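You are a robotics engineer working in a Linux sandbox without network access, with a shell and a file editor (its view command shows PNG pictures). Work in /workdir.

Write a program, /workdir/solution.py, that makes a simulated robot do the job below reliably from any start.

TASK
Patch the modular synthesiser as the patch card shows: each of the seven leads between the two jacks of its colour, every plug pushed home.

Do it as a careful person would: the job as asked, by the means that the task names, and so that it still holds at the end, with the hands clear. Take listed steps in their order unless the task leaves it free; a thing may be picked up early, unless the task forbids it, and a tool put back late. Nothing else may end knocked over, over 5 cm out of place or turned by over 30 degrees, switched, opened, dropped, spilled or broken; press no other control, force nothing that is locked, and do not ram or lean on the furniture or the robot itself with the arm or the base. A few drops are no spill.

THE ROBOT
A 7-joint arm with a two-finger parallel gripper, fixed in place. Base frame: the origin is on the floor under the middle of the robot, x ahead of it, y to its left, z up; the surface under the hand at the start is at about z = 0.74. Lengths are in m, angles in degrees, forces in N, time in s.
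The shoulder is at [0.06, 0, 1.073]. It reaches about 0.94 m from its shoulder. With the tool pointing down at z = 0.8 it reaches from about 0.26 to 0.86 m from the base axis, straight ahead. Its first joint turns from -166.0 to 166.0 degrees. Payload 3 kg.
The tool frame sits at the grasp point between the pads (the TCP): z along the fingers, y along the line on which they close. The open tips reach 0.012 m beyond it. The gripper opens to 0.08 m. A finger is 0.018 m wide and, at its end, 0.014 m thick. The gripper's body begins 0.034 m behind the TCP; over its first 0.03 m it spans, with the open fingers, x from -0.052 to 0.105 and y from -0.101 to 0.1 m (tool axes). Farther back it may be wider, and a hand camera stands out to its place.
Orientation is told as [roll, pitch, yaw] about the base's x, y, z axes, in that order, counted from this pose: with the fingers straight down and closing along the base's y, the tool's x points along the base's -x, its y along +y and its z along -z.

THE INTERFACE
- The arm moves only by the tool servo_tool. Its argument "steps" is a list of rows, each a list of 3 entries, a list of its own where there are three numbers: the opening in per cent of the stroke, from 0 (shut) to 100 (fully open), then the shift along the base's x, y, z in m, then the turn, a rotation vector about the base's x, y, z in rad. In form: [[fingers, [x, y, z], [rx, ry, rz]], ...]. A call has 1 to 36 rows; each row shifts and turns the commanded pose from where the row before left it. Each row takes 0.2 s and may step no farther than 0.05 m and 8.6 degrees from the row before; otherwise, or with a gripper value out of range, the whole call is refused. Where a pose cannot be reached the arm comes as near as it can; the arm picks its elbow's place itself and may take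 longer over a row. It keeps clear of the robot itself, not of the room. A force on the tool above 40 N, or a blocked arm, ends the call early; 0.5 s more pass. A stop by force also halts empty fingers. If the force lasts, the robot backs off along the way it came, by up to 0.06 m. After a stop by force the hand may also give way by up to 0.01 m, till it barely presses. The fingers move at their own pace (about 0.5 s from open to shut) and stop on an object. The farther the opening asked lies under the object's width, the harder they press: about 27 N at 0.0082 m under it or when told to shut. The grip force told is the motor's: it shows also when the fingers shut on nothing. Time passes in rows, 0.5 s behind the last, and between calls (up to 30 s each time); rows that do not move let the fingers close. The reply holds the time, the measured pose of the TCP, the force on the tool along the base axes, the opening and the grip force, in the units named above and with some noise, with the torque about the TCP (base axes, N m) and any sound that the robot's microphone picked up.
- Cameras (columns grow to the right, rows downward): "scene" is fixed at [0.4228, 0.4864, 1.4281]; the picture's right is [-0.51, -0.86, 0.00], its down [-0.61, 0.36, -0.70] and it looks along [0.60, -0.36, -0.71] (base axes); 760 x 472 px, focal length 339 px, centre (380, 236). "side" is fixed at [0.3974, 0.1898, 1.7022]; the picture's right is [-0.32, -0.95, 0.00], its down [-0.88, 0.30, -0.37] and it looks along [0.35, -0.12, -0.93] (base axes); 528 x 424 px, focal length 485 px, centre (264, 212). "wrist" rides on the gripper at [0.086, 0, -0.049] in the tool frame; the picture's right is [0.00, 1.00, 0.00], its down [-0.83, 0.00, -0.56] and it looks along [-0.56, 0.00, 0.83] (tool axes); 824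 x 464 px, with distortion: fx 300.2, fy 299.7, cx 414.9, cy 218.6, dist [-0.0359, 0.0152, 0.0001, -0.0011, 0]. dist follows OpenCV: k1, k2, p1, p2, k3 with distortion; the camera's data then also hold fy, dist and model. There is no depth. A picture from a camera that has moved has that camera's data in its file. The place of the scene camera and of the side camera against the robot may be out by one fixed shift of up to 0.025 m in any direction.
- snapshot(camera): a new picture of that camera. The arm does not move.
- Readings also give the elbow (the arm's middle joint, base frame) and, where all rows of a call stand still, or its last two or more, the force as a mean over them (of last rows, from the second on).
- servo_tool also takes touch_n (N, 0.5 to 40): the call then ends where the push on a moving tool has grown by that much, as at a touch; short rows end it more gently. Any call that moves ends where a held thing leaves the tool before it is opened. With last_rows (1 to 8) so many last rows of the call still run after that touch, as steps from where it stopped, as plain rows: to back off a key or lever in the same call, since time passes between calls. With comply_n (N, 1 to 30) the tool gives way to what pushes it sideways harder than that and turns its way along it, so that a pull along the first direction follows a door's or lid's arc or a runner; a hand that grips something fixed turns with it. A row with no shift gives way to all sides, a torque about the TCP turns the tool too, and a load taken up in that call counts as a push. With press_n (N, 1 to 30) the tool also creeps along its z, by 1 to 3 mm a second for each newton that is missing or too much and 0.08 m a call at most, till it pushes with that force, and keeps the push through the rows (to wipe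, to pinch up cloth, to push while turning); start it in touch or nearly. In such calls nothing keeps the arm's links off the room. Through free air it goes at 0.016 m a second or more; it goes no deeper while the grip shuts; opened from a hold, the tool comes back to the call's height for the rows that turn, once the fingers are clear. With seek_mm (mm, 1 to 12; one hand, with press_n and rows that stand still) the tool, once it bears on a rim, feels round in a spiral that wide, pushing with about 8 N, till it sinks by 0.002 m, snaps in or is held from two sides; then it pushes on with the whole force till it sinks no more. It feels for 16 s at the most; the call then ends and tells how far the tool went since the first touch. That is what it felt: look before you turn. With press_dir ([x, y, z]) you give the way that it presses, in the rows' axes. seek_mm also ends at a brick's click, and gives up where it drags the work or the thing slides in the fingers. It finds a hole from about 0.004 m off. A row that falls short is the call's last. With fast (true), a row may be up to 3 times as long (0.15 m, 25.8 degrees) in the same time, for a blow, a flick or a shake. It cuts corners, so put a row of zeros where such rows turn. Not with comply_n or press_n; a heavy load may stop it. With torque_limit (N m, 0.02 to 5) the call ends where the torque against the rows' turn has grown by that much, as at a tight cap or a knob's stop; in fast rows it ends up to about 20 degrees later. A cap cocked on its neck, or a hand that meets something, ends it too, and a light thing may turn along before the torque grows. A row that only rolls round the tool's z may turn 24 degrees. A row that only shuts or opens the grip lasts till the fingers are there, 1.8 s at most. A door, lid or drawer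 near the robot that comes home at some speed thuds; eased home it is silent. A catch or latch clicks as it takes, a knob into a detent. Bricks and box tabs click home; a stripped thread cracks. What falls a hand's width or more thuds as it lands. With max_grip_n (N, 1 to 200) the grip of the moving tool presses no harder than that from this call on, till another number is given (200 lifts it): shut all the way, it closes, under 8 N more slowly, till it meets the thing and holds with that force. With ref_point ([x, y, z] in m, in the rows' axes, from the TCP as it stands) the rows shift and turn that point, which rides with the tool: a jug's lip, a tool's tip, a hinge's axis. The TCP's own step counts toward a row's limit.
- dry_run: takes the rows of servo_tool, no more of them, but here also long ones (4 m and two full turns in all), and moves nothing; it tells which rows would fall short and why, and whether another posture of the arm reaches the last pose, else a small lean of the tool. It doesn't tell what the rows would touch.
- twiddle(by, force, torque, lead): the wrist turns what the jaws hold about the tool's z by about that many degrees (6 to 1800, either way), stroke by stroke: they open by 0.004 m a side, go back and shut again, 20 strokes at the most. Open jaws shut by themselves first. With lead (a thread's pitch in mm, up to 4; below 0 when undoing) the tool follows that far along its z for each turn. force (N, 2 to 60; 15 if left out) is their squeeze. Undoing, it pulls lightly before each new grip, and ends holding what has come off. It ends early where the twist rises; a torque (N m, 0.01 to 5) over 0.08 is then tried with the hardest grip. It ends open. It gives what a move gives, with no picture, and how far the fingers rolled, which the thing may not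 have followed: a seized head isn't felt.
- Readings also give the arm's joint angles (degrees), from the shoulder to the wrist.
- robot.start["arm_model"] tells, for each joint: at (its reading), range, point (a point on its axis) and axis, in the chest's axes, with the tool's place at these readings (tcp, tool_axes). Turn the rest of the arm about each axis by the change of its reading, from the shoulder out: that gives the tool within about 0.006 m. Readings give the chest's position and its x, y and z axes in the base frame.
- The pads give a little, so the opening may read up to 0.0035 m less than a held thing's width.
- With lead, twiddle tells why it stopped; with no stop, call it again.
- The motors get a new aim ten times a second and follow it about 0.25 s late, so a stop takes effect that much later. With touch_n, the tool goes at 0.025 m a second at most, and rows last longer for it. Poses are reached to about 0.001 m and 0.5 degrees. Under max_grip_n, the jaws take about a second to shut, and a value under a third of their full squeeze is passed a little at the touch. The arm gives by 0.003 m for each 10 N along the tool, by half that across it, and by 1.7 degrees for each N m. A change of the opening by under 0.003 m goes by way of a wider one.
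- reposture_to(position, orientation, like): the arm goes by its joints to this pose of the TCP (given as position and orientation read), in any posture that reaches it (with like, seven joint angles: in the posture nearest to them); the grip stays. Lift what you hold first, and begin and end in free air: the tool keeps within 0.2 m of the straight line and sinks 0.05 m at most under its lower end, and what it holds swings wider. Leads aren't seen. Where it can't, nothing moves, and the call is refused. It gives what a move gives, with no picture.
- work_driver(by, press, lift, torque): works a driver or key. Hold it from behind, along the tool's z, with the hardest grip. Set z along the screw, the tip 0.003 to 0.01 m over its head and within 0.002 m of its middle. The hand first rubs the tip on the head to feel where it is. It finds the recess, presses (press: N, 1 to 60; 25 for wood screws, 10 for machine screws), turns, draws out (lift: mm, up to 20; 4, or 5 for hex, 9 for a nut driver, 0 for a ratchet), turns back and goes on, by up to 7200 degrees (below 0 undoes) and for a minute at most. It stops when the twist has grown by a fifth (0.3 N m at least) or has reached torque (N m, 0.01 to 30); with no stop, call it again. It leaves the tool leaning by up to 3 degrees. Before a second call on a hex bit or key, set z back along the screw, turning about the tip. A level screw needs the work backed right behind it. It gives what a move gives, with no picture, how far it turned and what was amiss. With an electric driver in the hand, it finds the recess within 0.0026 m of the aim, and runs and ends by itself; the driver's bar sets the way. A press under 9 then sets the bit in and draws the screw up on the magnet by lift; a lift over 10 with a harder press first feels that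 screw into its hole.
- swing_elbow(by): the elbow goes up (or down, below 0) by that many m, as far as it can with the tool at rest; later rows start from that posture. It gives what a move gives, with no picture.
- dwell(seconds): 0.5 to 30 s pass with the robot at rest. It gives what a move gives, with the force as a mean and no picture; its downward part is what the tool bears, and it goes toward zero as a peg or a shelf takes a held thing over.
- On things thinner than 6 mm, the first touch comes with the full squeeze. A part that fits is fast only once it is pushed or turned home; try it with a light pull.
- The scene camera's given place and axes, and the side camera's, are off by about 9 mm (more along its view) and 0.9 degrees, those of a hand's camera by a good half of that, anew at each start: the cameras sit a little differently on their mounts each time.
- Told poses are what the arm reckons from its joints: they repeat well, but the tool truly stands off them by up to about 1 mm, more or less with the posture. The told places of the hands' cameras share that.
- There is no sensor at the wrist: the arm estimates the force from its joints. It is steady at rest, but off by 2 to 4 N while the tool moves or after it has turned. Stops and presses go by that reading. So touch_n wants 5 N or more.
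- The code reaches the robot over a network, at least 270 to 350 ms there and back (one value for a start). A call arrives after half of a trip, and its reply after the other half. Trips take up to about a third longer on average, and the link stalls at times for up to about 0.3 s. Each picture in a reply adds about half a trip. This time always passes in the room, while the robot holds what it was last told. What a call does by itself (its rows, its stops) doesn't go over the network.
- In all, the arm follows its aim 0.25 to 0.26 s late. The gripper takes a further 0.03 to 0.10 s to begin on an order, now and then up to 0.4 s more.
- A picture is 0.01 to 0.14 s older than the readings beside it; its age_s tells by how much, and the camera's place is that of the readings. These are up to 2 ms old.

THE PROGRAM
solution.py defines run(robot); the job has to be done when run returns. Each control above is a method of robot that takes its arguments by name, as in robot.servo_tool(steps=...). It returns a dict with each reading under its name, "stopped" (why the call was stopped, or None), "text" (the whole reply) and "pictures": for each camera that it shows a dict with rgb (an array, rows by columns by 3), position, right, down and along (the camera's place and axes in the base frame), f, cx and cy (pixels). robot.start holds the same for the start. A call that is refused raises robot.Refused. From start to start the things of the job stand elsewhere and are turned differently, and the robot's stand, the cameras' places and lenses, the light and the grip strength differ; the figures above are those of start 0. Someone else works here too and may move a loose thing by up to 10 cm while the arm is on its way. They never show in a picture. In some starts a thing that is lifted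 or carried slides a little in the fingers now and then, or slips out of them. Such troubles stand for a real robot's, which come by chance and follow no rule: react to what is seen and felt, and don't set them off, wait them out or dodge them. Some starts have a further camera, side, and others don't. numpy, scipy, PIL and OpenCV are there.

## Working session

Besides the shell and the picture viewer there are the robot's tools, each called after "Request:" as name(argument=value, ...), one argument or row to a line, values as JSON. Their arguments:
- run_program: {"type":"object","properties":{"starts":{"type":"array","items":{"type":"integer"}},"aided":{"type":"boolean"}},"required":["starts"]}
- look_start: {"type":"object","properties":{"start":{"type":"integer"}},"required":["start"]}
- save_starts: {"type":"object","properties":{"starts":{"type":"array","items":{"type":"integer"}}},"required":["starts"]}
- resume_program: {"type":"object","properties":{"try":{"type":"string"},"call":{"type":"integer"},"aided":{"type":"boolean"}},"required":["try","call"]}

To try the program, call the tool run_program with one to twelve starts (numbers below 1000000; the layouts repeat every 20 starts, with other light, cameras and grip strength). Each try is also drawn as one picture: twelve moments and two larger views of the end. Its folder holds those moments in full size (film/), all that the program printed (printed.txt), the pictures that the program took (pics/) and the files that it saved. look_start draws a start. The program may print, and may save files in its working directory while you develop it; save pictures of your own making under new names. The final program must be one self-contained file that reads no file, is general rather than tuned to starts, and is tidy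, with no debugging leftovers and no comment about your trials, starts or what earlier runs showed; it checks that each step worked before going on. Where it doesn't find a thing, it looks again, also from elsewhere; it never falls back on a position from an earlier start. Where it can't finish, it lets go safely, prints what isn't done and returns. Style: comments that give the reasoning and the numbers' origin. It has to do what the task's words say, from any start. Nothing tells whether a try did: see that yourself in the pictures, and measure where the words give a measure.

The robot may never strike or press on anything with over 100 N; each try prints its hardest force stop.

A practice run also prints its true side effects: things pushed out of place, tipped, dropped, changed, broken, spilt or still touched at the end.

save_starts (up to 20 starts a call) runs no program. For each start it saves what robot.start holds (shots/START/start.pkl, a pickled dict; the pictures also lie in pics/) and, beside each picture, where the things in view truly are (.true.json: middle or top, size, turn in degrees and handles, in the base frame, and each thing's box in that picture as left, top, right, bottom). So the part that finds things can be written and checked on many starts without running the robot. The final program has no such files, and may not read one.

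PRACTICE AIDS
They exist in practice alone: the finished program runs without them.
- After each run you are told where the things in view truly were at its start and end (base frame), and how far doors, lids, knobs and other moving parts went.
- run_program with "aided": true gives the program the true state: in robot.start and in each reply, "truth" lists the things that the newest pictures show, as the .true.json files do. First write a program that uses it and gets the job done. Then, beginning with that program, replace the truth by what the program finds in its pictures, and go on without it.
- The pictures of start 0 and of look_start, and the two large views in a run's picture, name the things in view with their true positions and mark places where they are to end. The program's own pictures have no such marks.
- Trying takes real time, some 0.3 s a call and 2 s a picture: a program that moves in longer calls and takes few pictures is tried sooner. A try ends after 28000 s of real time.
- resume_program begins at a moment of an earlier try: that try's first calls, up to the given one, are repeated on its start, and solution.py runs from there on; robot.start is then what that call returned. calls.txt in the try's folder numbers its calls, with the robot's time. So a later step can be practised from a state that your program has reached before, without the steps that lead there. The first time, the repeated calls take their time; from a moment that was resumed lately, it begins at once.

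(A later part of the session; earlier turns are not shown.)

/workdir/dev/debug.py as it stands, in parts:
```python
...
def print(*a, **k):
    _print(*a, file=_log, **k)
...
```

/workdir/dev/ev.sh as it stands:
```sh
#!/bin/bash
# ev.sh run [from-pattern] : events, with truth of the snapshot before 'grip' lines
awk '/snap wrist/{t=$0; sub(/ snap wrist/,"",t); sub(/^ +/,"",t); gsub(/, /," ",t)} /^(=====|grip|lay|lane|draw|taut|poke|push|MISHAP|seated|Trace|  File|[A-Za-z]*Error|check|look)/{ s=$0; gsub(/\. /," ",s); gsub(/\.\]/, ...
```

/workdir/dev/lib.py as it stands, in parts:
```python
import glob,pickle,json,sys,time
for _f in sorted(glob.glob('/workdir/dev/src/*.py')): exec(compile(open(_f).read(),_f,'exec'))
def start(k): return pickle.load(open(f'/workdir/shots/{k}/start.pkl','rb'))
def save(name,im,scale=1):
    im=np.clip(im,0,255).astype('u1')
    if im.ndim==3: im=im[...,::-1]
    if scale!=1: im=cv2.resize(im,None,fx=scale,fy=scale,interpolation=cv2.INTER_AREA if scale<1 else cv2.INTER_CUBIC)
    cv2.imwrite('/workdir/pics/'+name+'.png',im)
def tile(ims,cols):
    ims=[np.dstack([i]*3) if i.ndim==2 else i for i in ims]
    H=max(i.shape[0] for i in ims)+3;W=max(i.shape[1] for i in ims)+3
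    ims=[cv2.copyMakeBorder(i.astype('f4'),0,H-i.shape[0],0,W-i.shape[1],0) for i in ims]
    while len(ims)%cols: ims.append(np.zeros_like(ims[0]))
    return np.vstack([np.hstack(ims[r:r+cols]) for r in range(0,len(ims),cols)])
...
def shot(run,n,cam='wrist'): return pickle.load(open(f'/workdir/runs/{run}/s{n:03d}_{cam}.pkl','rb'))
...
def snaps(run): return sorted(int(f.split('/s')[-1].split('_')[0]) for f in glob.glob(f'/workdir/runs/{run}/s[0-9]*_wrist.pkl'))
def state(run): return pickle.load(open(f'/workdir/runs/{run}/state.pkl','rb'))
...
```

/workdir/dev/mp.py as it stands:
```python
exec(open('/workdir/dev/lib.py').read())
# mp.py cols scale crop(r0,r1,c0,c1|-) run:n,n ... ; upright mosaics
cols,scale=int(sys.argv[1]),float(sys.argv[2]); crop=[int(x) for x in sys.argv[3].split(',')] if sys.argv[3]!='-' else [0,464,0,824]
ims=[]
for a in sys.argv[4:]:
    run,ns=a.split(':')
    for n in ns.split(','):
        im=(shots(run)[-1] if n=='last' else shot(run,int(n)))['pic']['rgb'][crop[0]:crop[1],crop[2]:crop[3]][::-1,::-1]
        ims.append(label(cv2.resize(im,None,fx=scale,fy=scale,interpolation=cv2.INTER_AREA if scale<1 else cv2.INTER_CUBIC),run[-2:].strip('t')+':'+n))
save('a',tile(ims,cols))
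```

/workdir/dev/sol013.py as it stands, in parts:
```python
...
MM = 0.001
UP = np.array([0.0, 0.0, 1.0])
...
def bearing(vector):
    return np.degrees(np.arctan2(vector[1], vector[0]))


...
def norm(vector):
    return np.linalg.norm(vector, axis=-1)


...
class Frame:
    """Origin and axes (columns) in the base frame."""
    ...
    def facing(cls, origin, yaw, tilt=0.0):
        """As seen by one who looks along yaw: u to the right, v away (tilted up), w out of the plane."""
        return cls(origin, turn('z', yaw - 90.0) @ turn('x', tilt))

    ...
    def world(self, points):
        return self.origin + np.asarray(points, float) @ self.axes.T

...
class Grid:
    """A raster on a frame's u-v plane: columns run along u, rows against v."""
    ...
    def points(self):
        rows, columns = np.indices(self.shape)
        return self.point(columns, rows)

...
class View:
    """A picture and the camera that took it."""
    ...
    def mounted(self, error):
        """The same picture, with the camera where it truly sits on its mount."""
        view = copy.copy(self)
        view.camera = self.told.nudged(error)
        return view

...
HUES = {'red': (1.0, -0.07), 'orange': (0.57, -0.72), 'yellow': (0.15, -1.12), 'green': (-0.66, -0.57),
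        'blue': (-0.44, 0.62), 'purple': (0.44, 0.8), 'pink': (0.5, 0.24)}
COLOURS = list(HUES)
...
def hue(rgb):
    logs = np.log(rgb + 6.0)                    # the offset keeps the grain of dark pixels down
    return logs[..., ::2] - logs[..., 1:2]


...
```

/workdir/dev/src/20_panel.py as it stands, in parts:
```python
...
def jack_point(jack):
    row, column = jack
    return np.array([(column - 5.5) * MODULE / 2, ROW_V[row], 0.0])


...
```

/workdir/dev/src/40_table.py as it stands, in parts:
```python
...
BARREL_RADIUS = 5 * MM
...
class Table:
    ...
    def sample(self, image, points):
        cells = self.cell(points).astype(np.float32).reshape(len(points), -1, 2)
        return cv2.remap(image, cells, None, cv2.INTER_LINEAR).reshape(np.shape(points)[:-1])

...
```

View /workdir/pics/a.png

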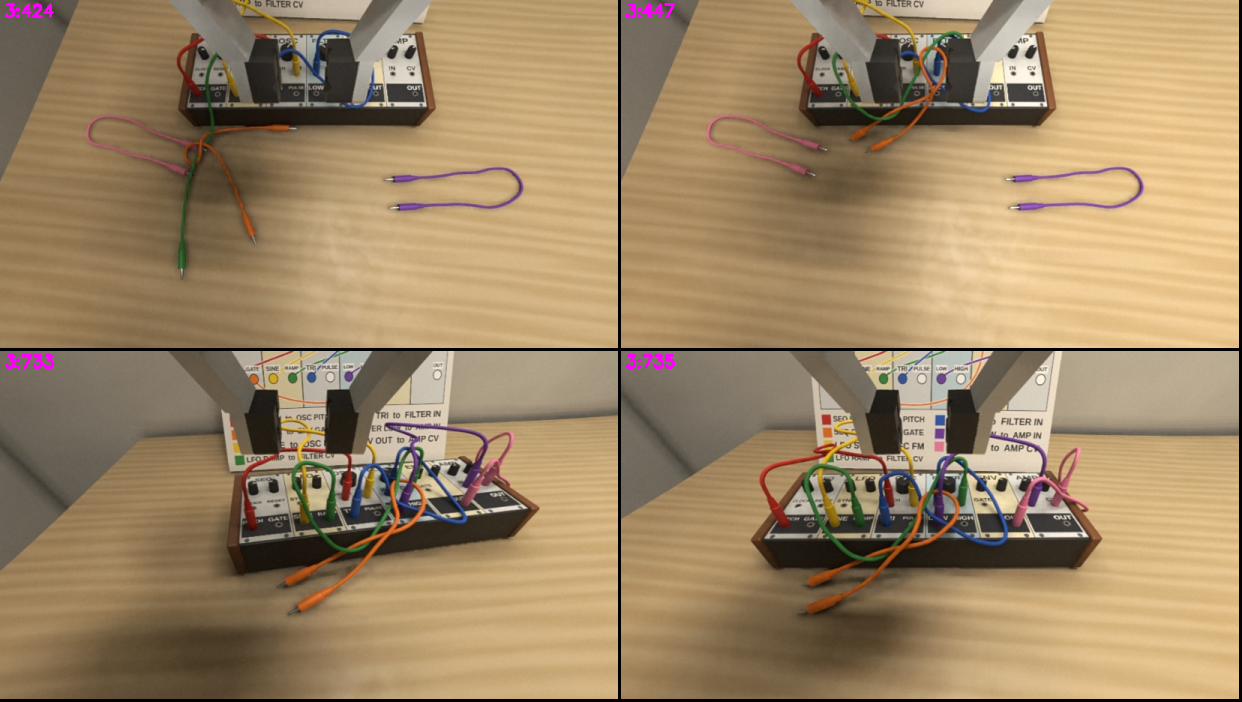

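```bash
cd /workdir; dev/ev.sh 021_start11 | cut -c1-140 | grep -v -E '^(held|poke|push)'; sed -n '/===== blue/,$p' runs/021_start11/log.txt | grep -E '#(6[5-9]|7[0-9]|8[0-9]|9[0-5]) ' | cut -c1-170 | grep -v dry_run; tail -3 runs/021_start6/log.txt | cut -c1-100
```

```text
===== red
grip red ready [-237 192 -45] [142 45 0] 2.6 | #29 [-226 149 -45] t90 [-237 192 -45] t90
lane [ -28 -223 -46] 35
===== blue
grip blue cable [-363 7 -45] [127 0 0] 8.4 | #63 [-206 42 -44] t82 [-211 52 -45] t90
lay [ 180 -234 -47] 75 0.4
===== purple
grip purple ready [ 259 -101 -46] [-88 45 0] 0.4 | #90 
lane [ -65 -248 -46] -21
   #65 servo[18] t=112.6 w=218 p=[0.6941, 0.3267, 0.8118] o=[-0.2, -0.3, 123.0] f=[-0.2, -2.2, 0.4] g=0.0185 q=[7, 52, 26, 85, -26, 50, -82] e=[0.35, 0.07, 1.21]  
   #66 snap wrist [-206, 42, -44] t82 [-211, 52, -45] t90
   #68 servo[3] t=116.1 w=224 p=[0.6936, 0.3278, 0.7688] o=[0.3, 0.1, 120.8] f=[1.3, -3.3, 0.7] g=0.0125 q=[9, 56, 23, 82, -27, 47, -79] e=[0.36, 0.08, 1.18]  
   #69 servo[7] t=118.3 w=227 p=[0.6933, 0.3269, 0.7528] o=[-0.1, 0.1, 120.8] f=[-2.8, 2.5, 2.5] g=0.0125 q=[9, 58, 23, 82, -28, 46, -79] e=[0.36, 0.08, 1.18] {'touch_n':
   #70 servo[3] t=119.9 w=231 p=[0.6934, 0.3271, 0.7528] o=[-0.1, 0.0, 120.8] f=[-2.43, 3.03, 2.46] g=0.0020 q=[9, 58, 23, 82, -27, 46, -79] e=[0.36, 0.08, 1.18]  
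   #71 servo[3] t=121.3 w=234 p=[0.6932, 0.3267, 0.7718] o=[-0.1, 0.0, 120.8] f=[-1.2, 1.4, -1.5] g=0.0020 q=[9, 56, 23, 83, -27, 47, -79] e=[0.36, 0.08, 1.19]  
   #72 servo[3] t=123.4 w=239 p=[0.6489, 0.3068, 0.8896] o=[0.0, 0.0, 120.8] f=[-1.0, 1.7, -1.4] g=0.0020 q=[2, 36, 29, 100, -22, 50, -80] e=[0.3, 0.05, 1.29]  
   #73 snap scene [-254, 19, -40] t68 [-275, 17, -26] t18
   #74 servo[5] t=125.7 w=244 p=[0.6047, 0.2848, 1.0697] o=[-0.1, 4.8, 121.0] f=[-1.3, 1.8, -2.7] g=0.0020 q=[-2, 14, 34, 104, -14, 65, -84] e=[0.2, 0.04, 1.36]  
   #75 snap scene [-373, -113, 73] t20 [-266, -42, 143] t8
   #76 servo[4] t=127.8 w=249 p=[0.5613, 0.2637, 1.2406] o=[0.3, 10.2, 120.8] f=[-0.5, 1.5, -1.2] g=0.0020 q=[-2, 2, 34, 92, -11, 87, -88] e=[0.14, 0.04, 1.39]  
   #77 snap scene [-255, -106, 246] t16 [-240, -84, 314] t9
   #78 repos[0] t=130.3 w=255 p=[0.5018, 0.0583, 1.2395] o=[0.1, 0.1, 70.5] f=[-1.2, 2.0, -0.9] g=0.0020 q=[8, -20, 0, 115, 0, 85, -63] e=[0.03, -0.01, 1.4] {'position': 
   #79 snap scene [-64, -169, 245] t10 [-38, -179, 304] t3
   #80 servo[19] t=135.4 w=265 p=[0.4122, -0.196, 0.7959] o=[0.0, -0.1, 70.4] f=[-0.6, 2.7, -0.5] g=0.0020 q=[-11, 14, -14, 154, 16, 13, -111] e=[0.21, -0.05, 1.36]  
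   #81 servo[2] t=136.6 w=267 p=[0.4118, -0.1951, 0.7706] o=[0.0, -0.1, 70.4] f=[-1.6, 1.8, 0.6] g=0.0020 q=[-15, 19, -9, 153, 20, 9, -115] e=[0.23, -0.06, 1.34]  
   #82 servo[4] t=138.3 w=271 p=[0.4127, -0.1956, 0.7623] o=[0.0, -0.1, 70.5] f=[1.0, 2.0, 2.6] g=0.0020 q=[-17, 21, -8, 152, 21, 8, -115] e=[0.24, -0.06, 1.34] {'touch_n
   #83 servo[3] t=139.9 w=274 p=[0.4117, -0.1956, 0.7621] o=[0.0, -0.1, 70.5] f=[0.81, 0.42, -0.85] g=0.0178 q=[-17, 21, -8, 152, 21, 8, -115] e=[0.24, -0.06, 1.34]  
   #84 servo[2] t=141.1 w=276 p=[0.4114, -0.1953, 0.8114] o=[0.0, -0.1, 70.5] f=[-0.1, -0.7, -1.4] g=0.0178 q=[-10, 11, -17, 155, 12, 15, -108] e=[0.19, -0.05, 1.37]  
   #85 servo[4] t=142.8 w=280 p=[0.4114, -0.1953, 0.9806] o=[-0.3, 0.0, 70.9] f=[0.3, 0.2, -2.0] g=0.0178 q=[-9, -19, -21, 152, -9, 45, -93] e=[0.03, -0.02, 1.4]  
   #86 servo[11] t=145.8 w=286 p=[0.4748, -0.0192, 0.9948] o=[0.1, 20.3, -4.6] f=[-2.0, 0.0, -2.0] g=0.0178 q=[-7, -5, 4, 134, 1, 72, 1] e=[0.11, -0.0, 1.4]  
   #87 servo[1] t=146.8 w=288 p=[0.4734, -0.0201, 0.9946] o=[0.1, 19.6, -4.5] f=[-1.2, 1.1, -1.6] g=0.0178 q=[-7, -6, 4, 135, 1, 71, 1] e=[0.11, 0.0, 1.4]  
   #88 snap wrist 
   #89 servo[8] t=150.3 w=297 p=[0.6228, -0.3308, 1.0383] o=[0.0, 10.6, -34.5] f=[-2.5, 1.9, -1.0] g=0.0178 q=[-23, 27, -10, 84, 5, 80, 1] e=[0.25, -0.1, 1.32]  
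   #90 snap wrist 
   #92 servo[14] t=155.4 w=310 p=[0.5358, -0.3348, 0.798] o=[0.0, 44.8, -92.6] f=[-1.5, 2.9, -1.9] g=0.0178 q=[-36, 47, -11, 91, 40, 81, 26] e=[0.28, -0.18, 1.23]  
   #93 snap wrist 
   #95 servo[3] t=158.3 w=319 p=[0.5367, -0.301, 0.7655] o=[-0.1, 44.7, -92.7] f=[-2.8, 2.2, -1.1] g=0.0178 q=[-34, 48, -10, 96, 42, 75, 25] e=[0.29, -0.17, 1.23]  
   #98 servo[3] t=164.9 w=325 p=[0.573, -0.0898, 0.9797] o=[0.0, -34.8, 34.0] f=[-1.1, 1.0, 0.9] g=0
   #99 servo[8] t=167.3 w=327 p=[0.5321, -0.126, 0.9952] o=[0.1, 20.0, 12.0] f=[-0.7, 0.3, 1.1] g=0.
   #100 snap wrist [-71, -43, 12] t1 [-66, -159, -42] t75
```

```bash
cd /workdir; python3 dev/mp.py 2 0.75 - 021_start11:66,88,93 021_start6:100
```

```text
(no output)
```

View /workdir/pics/a.png

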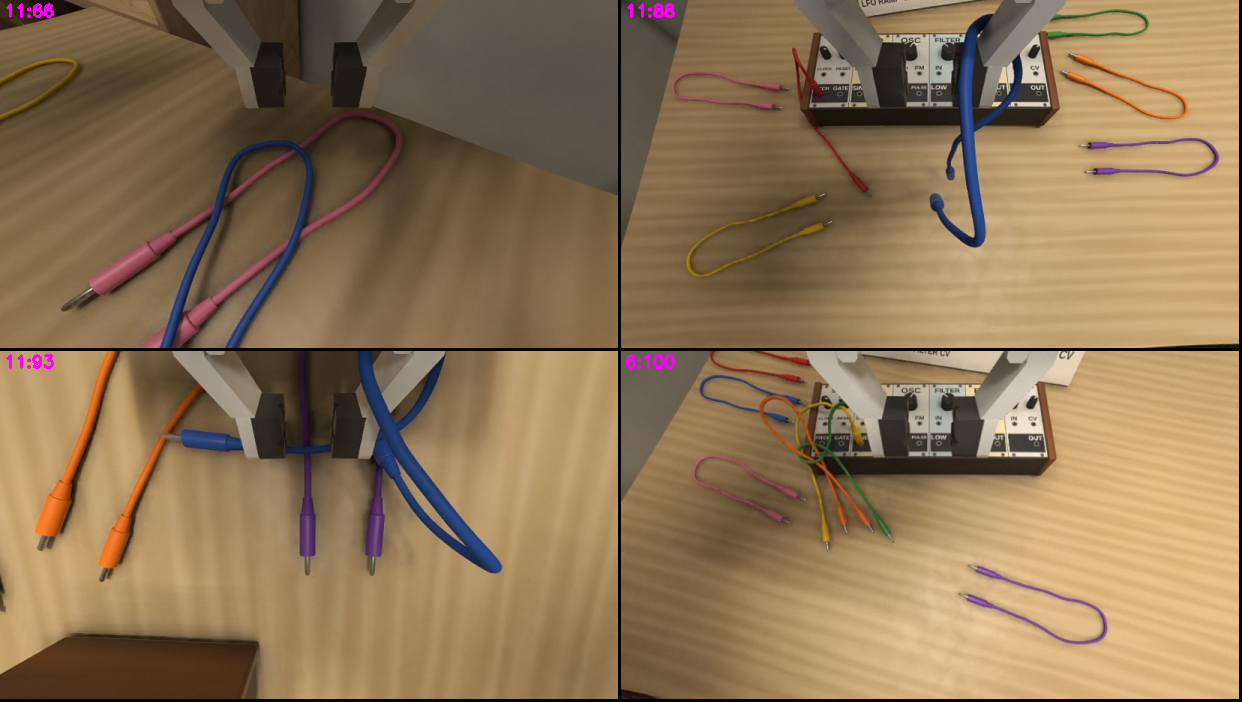

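```bash
cd /workdir; for k in 0 1 2 4 5 8 9 19; do echo "--- $k"; dev/ev.sh 020_start$k | grep -B2 -E 'MISHAP' | grep -v -E '^(=====|look|--)' | cut -c1-140 | awk '!s[$0]++' | head -24; done
```

```text
--- 0
grip red barrel [-148 180 -45] [-91 0 10] 6.2 | #38 [-150 179 -45] t90 [-148 221 -45] t90
grip red barrel [-150 180 -45] [-59 -15 0] 7.6 | #41 [-150 179 -45] t90 [-148 221 -45] t90
MISHAP red no steady grip | #44 [-150 179 -45] t90 [-148 221 -45] t90
grip red barrel [-148 181 -45] [-92 0 10] 6.3 | #60 [-150 179 -45] t90 [-148 221 -45] t90
grip red barrel [-149 180 -45] [-59 -15 0] 7.5 | #63 [-150 179 -45] t90 [-148 221 -45] t90
MISHAP red no steady grip | #66 [-150 179 -45] t90 [-148 221 -45] t90
grip red barrel [-148 180 -45] [-91 0 10] 6.2 | #82 [-150 179 -45] t90 [-148 221 -45] t90
grip red barrel [-150 180 -45] [-59 -15 0] 7.6 | #85 [-150 179 -45] t90 [-148 221 -45] t90
MISHAP red no steady grip | #88 [-150 179 -45] t90 [-148 221 -45] t90
grip red barrel [-148 180 -45] [-91 0 10] 6.2 | #104 [-150 179 -45] t90 [-148 221 -45] t90
grip red barrel [-149 180 -45] [-59 -15 0] 7.5 | #107 [-150 179 -45] t90 [-148 221 -45] t90
MISHAP red no steady grip | #110 [-150 179 -45] t90 [-148 221 -45] t90
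grip red barrel [-143 -125 -46] [ 16 -15 0] 4.2 | #170 [-153 -44 11] t0 [-141 -127 -35] t54
grip red barrel [-145 -115 -46] [ -2 -15 0] 4.6 | #173 [-153 -44 11] t0 [-141 -127 -35] t54
MISHAP red the fingers did not get the lead alone | #176 [-153 -44 11] t0 [-141 -127 -35] t54
poke 0 -6.6 0.1 10 24 | #346 [-97 -43 12] t1 [-16 -4 31] t28
poke 0 6.6 0.9 6 23 | #351 [-97 -43 12] t1 [-11 -15 30] t28
MISHAP yellow the plug did not go into its jack | #356 [-97 -43 12] t1 [-16 -5 30] t28
poke 0 -6.6 1.5 9 21 | #452 [-43 -38 30] t28 [-51 -166 -44] t83
poke 0 6.6 1.6 9 20 | #457 [-39 -51 31] t29 [-51 -166 -43] t82
MISHAP blue the plug did not go into its jack | #462 [-44 -39 31] t29 [-51 -166 -44] t83
poke 0 -6.6 0.5 8 23 | #637 [-71 -37 30] t28 [-167 -158 -45] t87
poke 0 6.6 1.2 11 23 | #642 [-69 -49 30] t28 [-167 -158 -45] t87
MISHAP green the plug did not go into its jack | #647 [-71 -38 31] t29 [-167 -158 -45] t87
--- 1
poke 0 -6.6 0.4 7 24 | #243 [-45 -36 31] t29
poke 0 6.6 1.2 10 21 | #248 [-40 -46 30] t28
MISHAP blue the plug did not go into its jack | #253 [-44 -36 30] t28
grip orange barrel [-226 13 -45] [60 30 0] 7.6 | #406 [-147 -147 -43] t73 [-126 -42 11] t1
grip orange barrel [-180 -95 -45] [ -7 -15 0] 6.6 | #409 [-180 -92 -44] t83 [-126 -43 11] t1
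MISHAP orange no steady grip | #412 
grip pink ready [ 94 -259 -46] [34 45 0] 0.2 | #578 [99 -43 11] t0 [94 -259 -43] t75
MISHAP pink the plug has slid between the pads | #591 [99 -43 11] t0 [154 -7 66] t2
--- 2
poke 0 -6.6 -0.2 7 26 | #90 [-206 -154 -45] t83 [-157 -37 30] t31
poke 0 6.6 -0.3 9 25 | #95 [-206 -154 -45] t83 [-152 -49 29] t31
MISHAP red the plug did not go into its jack | #100 [-206 -154 -45] t83 [-156 -36 29] t31
poke 0 -6.6 0.2 3 19 | #256 [-16 -4 31] t24 [-99 -43 10] t1
poke 0 6.6 1.8 8 18 | #261 [-12 -14 35] t24 [-99 -43 10] t1
MISHAP yellow the plug did not go into its jack | #266 [-16 -3 31] t24 [-99 -43 10] t1
poke 0 -6.6 0.9 4 24 | #412 [-71 -37 29] t31 [-149 -163 -45] t86
poke 0 6.6 1.6 8 23 | #417 [-69 -47 33] t31 [-150 -163 -45] t87
MISHAP green the plug did not go into its jack | #422 [-71 -38 30] t31 [-149 -162 -45] t86
grip orange ready [249 -89 -46] [-107 30 0] 1.5
grip orange ready [260 -50 -46] [-110 30 0] 1.6
MISHAP orange no steady grip
MISHAP orange the arm fell short
--- 4
grip red ready [-168 -215 -46] [ 8 45 0] 0.7 | #114 [-154 -44 11] t0 [-167 -217 -43] t75
MISHAP red the fingers came down on something | #117 [-154 -44 11] t0 [-174 -216 -43] t75
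poke 0 -6.6 2.2 7 20 | #210 [-162 -160 -46] t90 [-100 -38 31] t30
poke 0 6.6 1.8 7 21 | #215 [-162 -160 -46] t90 [-96 -51 32] t30
MISHAP yellow the plug did not go into its jack | #220 [-162 -159 -46] t90 [-100 -39 31] t31
poke 0 -6.6 0.9 5 22 | #491 
poke 0 6.6 0.9 5 22 | #496 
MISHAP orange the plug did not go into its jack | #501 
poke 0 -6.6 0.6 3 23 | #647 [95 -38 30] t29 [58 -167 -45] t84
poke 0 6.6 1.8 8 17 | #652 [98 -47 33] t29 [58 -167 -45] t84
MISHAP pink the plug did not go into its jack | #657 [96 -40 30] t29 [58 -167 -45] t84
--- 5
poke 0 -6.6 0.5 8 22 | #90 [-156 -38 29] t31 [-67 -157 -46] t90
poke 0 6.6 0.7 10 22 | #95 [-150 -51 29] t31 [-68 -157 -46] t90
MISHAP red the plug did not go into its jack | #100 [-156 -38 29] t31 [-67 -157 -46] t90
grip green cable [-155 -118 -46] [ 0 -15 0] 7.0 | #353 [-70 -43 10] t1 [-141 -154 -39] t63
grip green cable [-249 58 -45] [23 15 0] 7.6 | #356 [-70 -43 10] t1 [-141 -154 -39] t63
MISHAP green no steady grip | #359 [-70 -43 10] t1 [-141 -154 -39] t63
grip green cable [-141 -102 -46] [ 2 -15 0] 7.2 | #373 [-70 -43 10] t1 [-141 -154 -39] t63
grip green cable [-152 -99 -46] [191 30 0] 8.5 | #376 [-70 -43 10] t1 [-141 -154 -39] t63
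MISHAP green no steady grip | #379 [-70 -43 10] t1 [-141 -154 -39] t63
grip green cable [-145 -98 -46] [-14 -15 0] 7.8 | #393 [-70 -43 10] t1 [-141 -154 -39] t63
grip green cable [-140 -98 -46] [182 30 0] 8.4 | #396 [-70 -43 10] t1 [-141 -154 -39] t63
MISHAP green no steady grip | #399 [-70 -43 10] t1 [-141 -154 -39] t63
grip green cable [-140 -101 -46] [ 2 -15 0] 7.3 | #413 [-70 -43 10] t1 [-141 -154 -39] t63
grip green cable [-153 -96 -46] [192 30 0] 8.6 | #416 [-70 -43 10] t1 [-141 -154 -39] t63
MISHAP green no steady grip | #419 [-70 -43 10] t1 [-141 -154 -39] t63
grip green barrel [-139 -149 -46] [ 2 -15 10] 8.3 | #434 [-70 -43 10] t1 [-141 -154 -39] t63
grip green cable [-142 -97 -46] [184 30 0] 8.5 | #437 [-70 -43 10] t1 [-141 -154 -39] t63
MISHAP green no steady grip | #440 [-70 -43 10] t1 [-141 -154 -39] t63
grip green cable [-142 -96 -46] [184 30 0] 8.3 | #454 [-70 -43 10] t1 [-141 -154 -39] t63
grip green barrel [-227 8 -45] [61 30 0] 6.3 | #457 [-70 -43 10] t1 [-141 -154 -39] t63
MISHAP green no steady grip | #460 [-70 -43 10] t1 [-141 -154 -39] t63
grip green cable [-156 -119 -46] [ 0 -15 0] 7.0 | #474 [-70 -43 10] t1 [-141 -154 -39] t63
grip green cable [-250 58 -45] [23 15 0] 7.6 | #477 [-70 -43 10] t1 [-141 -154 -39] t63
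MISHAP green no steady grip | #480 [-70 -43 10] t1 [-141 -154 -39] t63
--- 8
poke 0 -6.6 1.1 9 21 | #186 [-99 -44 11] t0 [-16 -5 34] t30
poke 0 6.6 1.2 4 21 | #191 [-99 -44 11] t0 [-11 -18 30] t30
MISHAP yellow the plug did not go into its jack | #196 [-99 -44 11] t0 [-16 -5 34] t30
poke 0 -6.6 0.7 6 23 | #314 [-43 -43 11] t1 [12 -6 30] t32
poke 0 6.6 0.7 5 23 | #319 [-43 -43 11] t1 [17 -17 30] t33
MISHAP blue the plug did not go into its jack | #324 [-43 -43 11] t1 [13 -6 31] t33
poke 0 -6.6 1.7 8 22 | #445 [-71 -44 11] t0 [41 -8 30] t34
poke 0 6.6 1.5 7 21 | #450 [-71 -44 11] t0 [46 -21 32] t34
MISHAP green the plug did not go into its jack | #455 [-71 -44 11] t0 [41 -8 30] t34
MISHAP pop
--- 9
poke 0 -6.6 0.1 0 18 | #181 [-18 -3 35] t23 [-99 -44 12] t1
poke 0 6.6 0.5 3 13 | #186 [-13 -12 35] t23 [-99 -44 12] t1
MISHAP yellow the plug did not go into its jack | #191 [-17 -4 35] t23 [-99 -44 12] t1
poke 0 -6.6 -1.5 4 27 | #285 [-46 -37 29] t30 [-49 -182 -45] t90
poke 0 6.6 -1.0 2 24 | #290 [-43 -46 32] t30 [-49 -182 -45] t90
MISHAP blue the plug did not go into its jack | #295 [-47 -35 33] t30 [-49 -182 -45] t90
grip blue ready [ -37 -263 -46] [27 45 0] 0.1 | #305 [-37 -264 -46] t90 [-15 -195 -46] t90
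lane [-121 -248 -46] -21
MISHAP blue the arm fell short | #313 [-36 -264 -26] t90 [-15 -196 -46] t90
--- 19
poke 0 -6.6 0.4 0 22 | #88 [-157 -36 34] t29 [-161 -120 -45] t90
poke 0 6.6 -0.0 1 24 | #93 [-152 -46 34] t29 [-161 -120 -45] t90
MISHAP red the plug did not go into its jack | #98 [-158 -35 33] t29 [-161 -120 -45] t90
push 4 - -2.5 10 2.3
push -4 - -6.8 6 -4.0
MISHAP red the plug has slid between the pads | #203 [-154 -42 13] t1 [-35 -25 39] t73
poke 0 -6.6 -0.1 0 25 | #302 [-102 -36 33] t31 [-177 -161 -45] t90
poke 0 6.6 0.0 0 24 | #307 [-96 -46 34] t31 [-177 -161 -45] t90
MISHAP yellow the plug did not go into its jack | #312 [-101 -36 33] t31 [-177 -161 -45] t90
```

```bash
cd /workdir; grep -E -A22 '#305 ' runs/020_start9/log.txt | grep -v dry_run | cut -c1-200 | head -30; echo; grep -E -A24 '#578 ' runs/020_start1/log.txt | grep -v dry_run | cut -c1-170; echo; grep -E -A30 '#186 ' runs/020_start19/log.txt | grep -E '^(held|poke|push|MISH)|snap wrist' | cut -c1-170
```

```text
   #305 snap wrist [-37, -264, -46] t90 [-15, -195, -46] t90
grip blue ready [ -37. -263.  -46.] [27. 45.  0.] 0.1
   #307 servo[9] t=506.9 w=793 p=[0.4461, 0.11, 0.7975] o=[-0.2, 45.2, 17.8] f=[1.6, 1.8, 1.4] g=0.0177 q=[28, 31, -12, 121, 4, 74, -5] e=[0.27, 0.09, 1.3]  
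   #308 snap wrist [-37, -264, -46] t90 [-15, -195, -46] t90
   #309 servo[3] t=509.5 w=796 p=[0.4147, 0.0994, 0.7667] o=[0.6, 44.7, 18.3] f=[2.9, 0.1, 2.2] g=0.0177 q=[28, 31, -11, 128, 5, 66, -6] e=[0.27, 0.1, 1.3]  
   #310 servo[7] t=511.8 w=798 p=[0.4046, 0.0962, 0.7551] o=[-0.2, 45.1, 18.2] f=[-1.3, 2.7, 0.9] g=0.0177 q=[28, 32, -11, 129, 5, 65, -6] e=[0.28, 0.1, 1.3] {'touch_n': 14} 
   #311 servo[3] t=513.4 w=799 p=[0.4046, 0.0962, 0.7551] o=[-0.2, 45.1, 18.2] f=[-1.9, 2.18, 0.08] g=0.0085 q=[28, 32, -11, 129, 5, 65, -6] e=[0.28, 0.1, 1.3]  
   #312 servo[3] t=514.9 w=801 p=[0.4042, 0.0962, 0.7751] o=[-0.2, 45.1, 18.2] f=[-2.1, 0.3, -2.7] g=0.0085 q=[28, 29, -11, 130, 4, 67, -5] e=[0.27, 0.09, 1.31]  
   #313 snap wrist [-36, -264, -26] t90 [-15, -196, -46] t90
held blue 19.5 9.9 0.5 from 21.4 10.1 6.0
lane [-121. -248.  -46.] -21
   #314 servo[11] t=518.6 w=806 p=[0.4079, 0.0971, 1.2401] o=[0.0, 9.9, 18.1] f=[0.5, 2.7, -0.2] g=0.0087 q=[30, -29, -10, 120, -4, 98, 3] e=[-0.0, -0.05, 1.39]  
   #315 servo[4] t=520.2 w=808 p=[0.3604, 0.1573, 1.2398] o=[0.1, 14.9, 45.8] f=[1.7, 2.7, 1.1] g=0.0087 q=[37, -29, -5, 120, -6, 103, -13] e=[-0.0, -0.06, 1.39]  
   #316 servo[17] t=524.8 w=814 p=[0.5452, 0.0832, 0.9098] o=[-0.3, -35.8, 46.1] f=[4.0, 6.0, 2.7] g=0.0087 q=[109, -22, -96, 148, 63, 0, -103] e=[0.18, -0.09, 1.36]  
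   #317 servo[6] t=527.5 w=818 p=[0.606, 0.0599, 0.8556] o=[1.1, -44.6, 16.0] f=[3.2, 5.1, 1.8] g=0.0087 q=[163, -22, -157, 126, 163, 10, -177] e=[0.25, -0.02, 1.34]  ['out of reach, approached as far
   #319 servo[8] t=530.1 w=822 p=[0.6092, 0.0574, 0.9356] o=[-1.0, -44.5, 56.5] f=[4.8, 7.5, 2.0] g=0.0087 q=[114, -63, -97, 111, 133, -33, -208] e=[0.25, -0.23, 1.21]  ['out of reach, approached as f
   #320 servo[7] t=532.4 w=826 p=[0.6068, 0.0604, 0.8623] o=[0.8, -44.7, 15.4] f=[2.4, 4.7, 2.2] g=0.0087 q=[164, -21, -158, 126, 164, 10, -177] e=[0.25, -0.02, 1.34]  ['out of reach, approached as fa
   #322 servo[10] t=535.8 w=831 p=[0.6093, 0.0587, 0.9292] o=[0.2, -44.5, 55.5] f=[4.3, 8.1, 4.3] g=0.0087 q=[115, -64, -98, 110, 133, -33, -208] e=[0.26, -0.23, 1.2]  ['out of reach, approached as fa
MISHAP blue the arm fell short
   #323 servo[18] t=537.9 w=834 p=[0.609, 0.0593, 0.9481] o=[-0.4, -44.6, 55.8] f=[4.8, 7.4, 3.5] g=0.0087 q=[114, -62, -96, 110, 135, -33, -209] e=[0.25, -0.22, 1.22]  ['out of reach, approached as f

   #578 snap wrist [99, -43, 11] t0 [94, -259, -43] t75
grip pink ready [  94. -259.  -46.] [34. 45.  0.] 0.2
   #580 servo[10] t=1056.0 w=1441 p=[0.5, -0.1286, 0.7961] o=[0.2, 45.2, 32.7] f=[-1.2, -1.2, -1.7] g=0.0174 q=[-25, 35, 19, 117, -38, 75, -13] e=[0.29, -0.08, 1.29]  
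   #581 snap wrist [99, -43, 11] t0 [96, -257, -43] t76
   #582 servo[3] t=1059.1 w=1449 p=[0.4759, -0.1469, 0.7672] o=[0.3, 44.7, 34.0] f=[-1.6, -1.4, -2.2] g=0.0174 q=[-26, 36, 17, 121, -41, 70, -12] e=[0.29, -0.09, 1.28]  
   #583 servo[7] t=1061.4 w=1454 p=[0.4669, -0.153, 0.7553] o=[-0.5, 45.1, 33.5] f=[1.1, -1.1, -0.7] g=0.0176 q=[-26, 37, 16, 122, -43, 68, -11] e=[0.3, -0.09, 1.28] {'to
   #584 servo[3] t=1063.0 w=1457 p=[0.467, -0.1529, 0.7553] o=[-0.5, 45.1, 33.5] f=[1.1, -1.14, -0.71] g=0.0086 q=[-26, 37, 16, 122, -43, 68, -11] e=[0.3, -0.09, 1.28]  
   #585 servo[3] t=1064.5 w=1460 p=[0.4667, -0.153, 0.7756] o=[-0.5, 45.1, 33.5] f=[0.4, -1.3, -1.2] g=0.0086 q=[-26, 34, 16, 123, -42, 69, -12] e=[0.29, -0.09, 1.29]  
   #586 snap wrist [99, -43, 11] t0 [93, -253, -25] t89
held pink 14.9 10.3 3.0 from 21.3 10.3 6.0
   #587 servo[15] t=1069.8 w=1472 p=[0.6384, -0.2015, 0.9887] o=[-0.1, -41.9, 47.7] f=[1.0, 0.7, 1.3] g=0.0085 q=[-60, 17, 35, 119, 46, 45, -108] e=[0.18, -0.11, 1.36]  
   #588 repos[0] t=1071.9 w=1475 p=[0.6384, -0.2008, 0.9884] o=[-0.1, -42.0, 47.8] f=[2.4, -0.9, 1.2] g=0.0085 q=[-31, 14, 4, 118, 55, 51, -112] e=[0.2, -0.08, 1.36] {'po
fold 60 [-60, 17, 35, 119, 46, 45, -108] [-31, 14, 4, 118, 55, 51, -112]
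   #589 servo[15] t=1076.5 w=1484 p=[0.6971, -0.229, 0.8598] o=[0.0, -42.0, 19.6] f=[2.5, 0.3, 2.6] g=0.0085 q=[-31, 34, 12, 110, 78, 21, -114] e=[0.28, -0.11, 1.29]  
   #591 snap wrist [99, -43, 11] t0 [154, -7, 66] t2
held pink 14.2 9.7 0.5 from 14.9 10.3 3.0
MISHAP pink the plug has slid between the pads
   #592 servo[19] t=1082.3 w=1496 p=[0.4619, -0.1603, 0.84] o=[0.4, 45.0, -1.9] f=[1.1, 0.7, 0.4] g=0.0085 q=[-7, 28, -11, 117, -6, 79, -13] e=[0.28, -0.04, 1.31]  
   #593 servo[4] t=1084.0 w=1499 p=[0.4613, -0.16, 0.7734] o=[0.0, 44.8, -2.2] f=[-0.5, 1.2, 1.3] g=0.0085 q=[-6, 37, -11, 116, -5, 72, -13] e=[0.31, -0.04, 1.28]  
   #594 servo[4] t=1085.6 w=1502 p=[0.461, -0.1602, 0.759] o=[-0.5, 45.3, -2.5] f=[1.0, 0.5, -1.1] g=0.0085 q=[-6, 39, -11, 115, -4, 71, -12] e=[0.32, -0.04, 1.27] {'touc
   #595 servo[3] t=1087.3 w=1506 p=[0.4611, -0.1602, 0.7591] o=[-0.5, 45.3, -2.5] f=[0.9, 0.44, -0.78] g=0.0176 q=[-6, 39, -11, 115, -4, 71, -12] e=[0.32, -0.04, 1.27]  
   #596 servo[2] t=1088.5 w=1508 p=[0.4967, -0.1616, 0.7949] o=[-0.5, 45.2, -2.5] f=[1.4, 1.4, -1.6] g=0.0174 q=[-6, 38, -11, 108, -4, 78, -12] e=[0.32, -0.04, 1.27]  
   #597 servo[3] t=1090.0 w=1510 p=[0.4965, -0.1618, 0.7948] o=[-0.5, 45.3, -2.5] f=[1.36, 1.37, -1.04] g=0.0174 q=[-6, 38, -11, 108, -4, 78, -12] e=[0.32, -0.04, 1.27]  

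poke 0 -4.4 0.7 1 24
   #190 snap wrist [-154, -42, 13] t1 [-42, -10, 34] t32
held red 23.6 6.7 -22.5 from 23.5 4.8 -25.5
poke 0 4.4 2.7 6 21
push 0 - 7.5 12 1.5
push 2 - 5.3 12 2.2
push -2 - 3.4 11 -1.4
push 4 - -2.5 10 2.3
push -4 - -6.8 6 -4.0
   #201 snap wrist [-154, -42, 13] t1 [-35, -24, 9] t73
held red 8.9 15.4 -0.6 from 25.3 15.0 -1.1
   #203 snap wrist [-154, -42, 13] t1 [-35, -25, 39] t73
held red 11.0 15.9 3.4 from 8.9 15.4 -0.6
MISHAP red the plug has slid between the pads
```

```bash
cd /workdir; cat > dev/t22.py <<'E'
exec(open('/workdir/dev/lib.py').read())
PATCH={'red':(0,4),'orange':(1,8),'yellow':(2,5),'green':(3,7),'blue':(4,6),'purple':(6,10),'pink':(9,11)}
rows=[]
for k in (0,1,2,4,8,19):
    run=f'020_start{k}'; st=state(run); P=Frame(*st['panel'])
    views=[View(shot(run,n)['pic']).mounted(st['mount']) for n in snaps(run)[-3:]]
    ims=[]
    for c,(a,b) in PATCH.items():
        for jack in (('front',a),('back',b)):
            sub=[]
            for v in views:
                foot=P.world(jack_point(jack)); F=Frame.facing(foot,bearing(foot-v.camera.origin),90)
                g=Grid((-.007,.007),(-.008,.04),.0005); pts=g.points(); pts[...,2]=.0045
                sub.append(v.sample(F.world(pts)))
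            im=np.hstack(sub); im[80,::3]=255; ims.append(im)
    rows+=ims
save('a',tile(rows,14))
E
python3 dev/t22.py
```

```text
(no output)
```

View /workdir/pics/a.png

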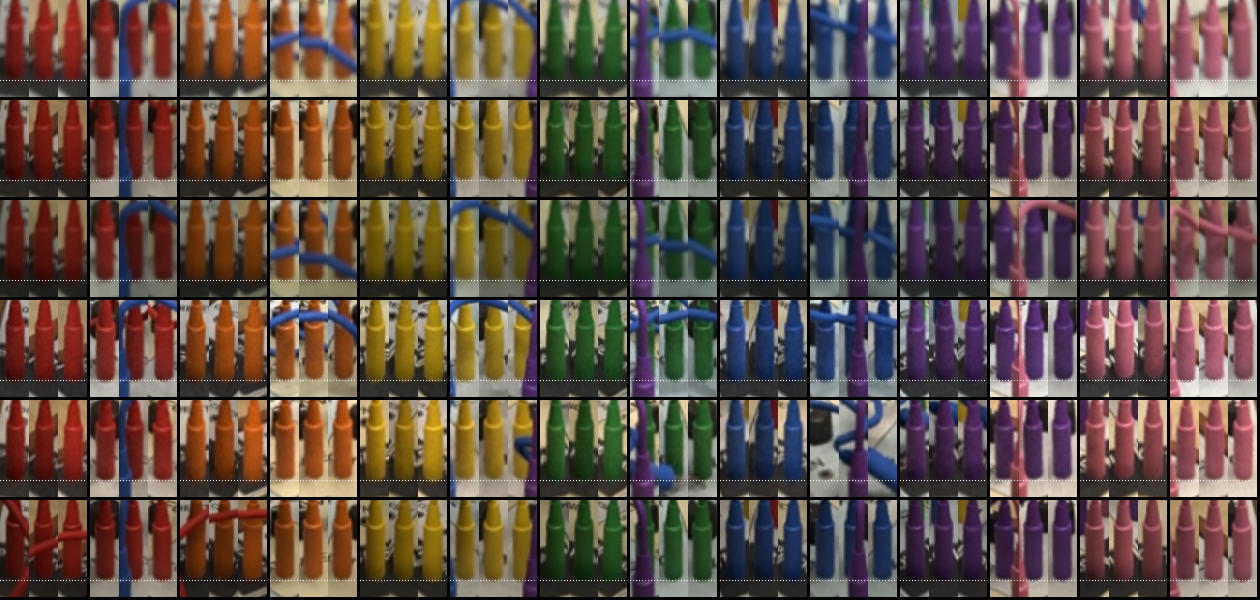

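```bash
cd /workdir; cat > dev/src/67_seated.py <<'E'


# ---------------------------------------------------------------- the plugs in the jacks

def standing_gap(views, foot, colour, grey):
    """How far the barrel of a plug of this colour stands above a jack, or None if none stands there.

    Other plugs and cables hide it now and then, so only the two clearest views count.
    """
    spots = Grid((-3 * MM, 3 * MM), (-5 * MM, 32 * MM), 0.5 * MM).points()[::-1] + 0.9 * BARREL_RADIUS * UP
    heights, way = spots[:, 0, 1], np.array(HUES[colour])
    shares = []
    for view in views:
        upright = Frame.facing(foot, bearing(foot - view.camera.origin), 90)
        hues = hue(view.sample(upright.world(spots))) - grey
        shares.append((norm(hues - way) < 0.5 * norm(way)).mean(1))
    clearest = sorted(shares, key=np.sum)[-2:]
    if np.mean(clearest, axis=0)[heights > 10 * MM].mean() < 0.5:
        return None
    return heights[np.cumsum(np.max(clearest, axis=0) - 0.5).argmin()]
E
cat > dev/t22.py <<'E'
exec(open('/workdir/dev/lib.py').read().replace("'exec'))","'exec'))"))
src=open('/workdir/dev/src/67_seated.py').read().replace("    if np.mean(clearest","    global LAST; LAST=np.mean(clearest, axis=0)[heights > 10 * MM].mean()\n    if np.mean(clearest"); exec(src)
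PATCH={'red':(0,4),'orange':(1,8),'yellow':(2,5),'green':(3,7),'blue':(4,6),'purple':(6,10),'pink':(9,11)}
for run in sys.argv[1:]:
    st=state(run); P=Frame(*st['panel'])
    views=[View(shot(run,n)['pic']).mounted(st['mount']) for n in snaps(run)[-3:]]
    out=[]
    for c,(a,b) in PATCH.items():
        for jack in (('front',a),('back',b)):
            g=standing_gap(views,P.world(jack_point(jack)),c,st['grey']); out.append('%4s/%2d'%('-' if g is None else round(g/MM,1),LAST*99))
    print(run[-3:],*out)
E
python3 dev/t22.py 020_start{0,1,2,3,4,5,8,19}
```

```text
rt0 -0.5/98  1.5/98  0.5/93  0.5/55  0.5/94  1.5/97 -0.5/97  1.5/62 -0.5/96  1.0/97 -0.5/97  1.5/98 -1.0/99  0.5/98
rt1 -0.5/98  1.0/98 -0.5/69  0.5/87 -0.5/53  1.0/86  0.5/98  0.5/98 -0.5/98  0.5/98 -0.5/98  1.5/99 -1.0/99  0.0/98
rt2 -1.5/97  0.5/97 -0.5/57  0.0/62 -1.0/50  1.0/90 -1.5/97  0.5/61 -1.0/97  0.5/97 -1.0/98  1.0/98 -1.5/98  0.0/99
rt3 -1.0/98  0.0/98    -/ 0    -/ 0  0.0/67  0.5/84 -1.0/98  1.0/98 -0.5/98 22.5/50  0.0/90  0.5/98 -1.5/98 -0.5/98
rt4 -1.0/97  0.0/98 -1.0/78  0.5/81 -1.0/73  0.0/91 -0.5/97  0.5/85 -1.0/97  0.0/98 -1.0/96  0.5/98  0.0/99 -0.5/97
rt5 -1.0/98  0.5/98  0.0/87  0.5/97 -1.0/88  1.0/82 -0.5/98    -/ 0 -1.0/97  0.5/96 -0.5/97  1.0/98 -1.0/99  1.0/98
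rt8 -1.0/97  0.5/98 -1.0/69  1.0/89 -0.5/72  1.0/89 -1.0/97  1.0/98 -0.5/97    -/18  0.0/98  1.5/98  0.0/99  0.5/98
t19 -5.0/91  0.0/97  0.5/69  0.5/88 -0.5/61  0.5/85 -1.0/98  0.0/98 -1.0/98  0.5/98 -0.5/98  0.5/98 -1.0/98  0.0/98
```

```bash
cd /workdir; cat > dev/src/67_seated.py <<'E'


# ---------------------------------------------------------------- the plugs in the jacks

def standing_gap(views, foot, colour, grey):
    """How far the barrel of a plug of this colour stands above a jack, or None if none stands there.

    Where the barrel should be, its colour speaks for it and the bare panel against it.
    Other colours hide the place, and tell nothing.
    """
    spots = Grid((-3 * MM, 3 * MM), (-3 * MM, 32 * MM), 0.5 * MM).points()[::-1] + 0.9 * BARREL_RADIUS * UP
    heights, ways = spots[:, 0, 1], np.array(list(HUES.values()))
    own = bare = 0.0
    for view in views:
        upright = Frame.facing(foot, bearing(foot - view.camera.origin), 90)
        along = (hue(view.sample(upright.world(spots))) - grey) @ (ways.T / norm(ways))
        coloured = along.max(-1) > 0.35
        own += (coloured & (along.argmax(-1) == COLOURS.index(colour))).mean(1)
        bare += (~coloured).mean(1)
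    barrel = heights > 12 * MM
    if own[barrel].mean() < max(0.5, 3 * bare[barrel].mean()):
        return None
    return heights[np.cumsum(own - bare).argmin()]
E
sed -i 's/^src=.*/src=open("\/workdir\/dev\/src\/67_seated.py").read().replace("    if own[barrel]","    global LAST; LAST=(own[barrel].mean()*10,bare[barrel].mean()*10)\\n    if own[barrel]"); exec(src)/; s/%4s\/%2d/%4s\/%2d,%d/; s/,LAST\*99))/,*LAST))/' dev/t22.py; python3 dev/t22.py 020_start{0,1,2,3,4,5,8,19}
```

```text
rt0 -1.0/29,0  1.0/27,0  0.0/30,0  0.0/18,0  0.0/29,0  1.0/28,1 -0.5/29,0  1.5/13,2 -0.5/29,0  1.0/25,0 -0.5/29,0  1.5/30,0 -0.5/29,0  1.5/29,0
rt1 -1.0/30,0  0.5/28,0 -1.0/29,0  0.0/29,0 -1.0/30,0  0.5/30,0  0.0/29,0  0.5/20,3 -0.5/29,0  0.5/26,0 -0.5/29,0  1.5/29,0 -0.5/25,0  0.5/28,0
rt2 -1.5/29,0  0.0/28,0 -1.0/29,0  0.0/25,0 -1.5/29,0  0.5/24,2 -1.0/29,0  0.5/15,1 -1.0/29,0  0.5/24,0 -1.0/29,0  0.5/29,0 -0.5/28,0  0.5/29,0
rt3 -1.0/30,0  0.5/29,0    -/ 0,25    -/ 0,21 -0.5/26,0  0.0/25,1 -1.0/29,0  1.0/21,1 -0.5/29,0  1.0/12,0 -0.5/27,0  0.5/26,0 -1.0/29,0  0.5/29,0
rt4 -1.5/29,0  0.0/29,0 -1.5/29,0  0.5/22,0 -1.5/29,0  0.0/29,0 -0.5/29,0  0.0/18,1 -1.0/29,0  0.0/25,0 -1.0/29,0  0.5/29,0  1.0/27,0  0.5/29,0
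rt5 -1.0/29,0  0.5/29,0 -0.5/30,0  0.0/30,0 -1.0/29,0  0.5/21,4 -0.5/29,0    -/ 0,16 -0.5/29,0  0.5/25,0 -0.5/29,0  0.5/29,0 -0.5/28,0  1.5/29,0
rt8 -1.0/29,0  0.0/28,0 -1.0/29,0  0.5/29,0 -1.0/29,0  1.0/24,1 -1.0/29,0  0.5/21,1 -0.5/29,0    -/ 2,23 -0.5/29,0  1.0/29,0  0.5/25,0  1.0/28,0
t19 -0.5/30,0  0.5/28,0  0.0/26,0  0.5/30,0 -1.0/29,0  0.0/29,0 -0.5/29,0  0.0/21,2 -0.5/29,0  1.0/25,0 -0.5/29,0  0.5/29,0  0.0/25,0  0.5/28,0
```

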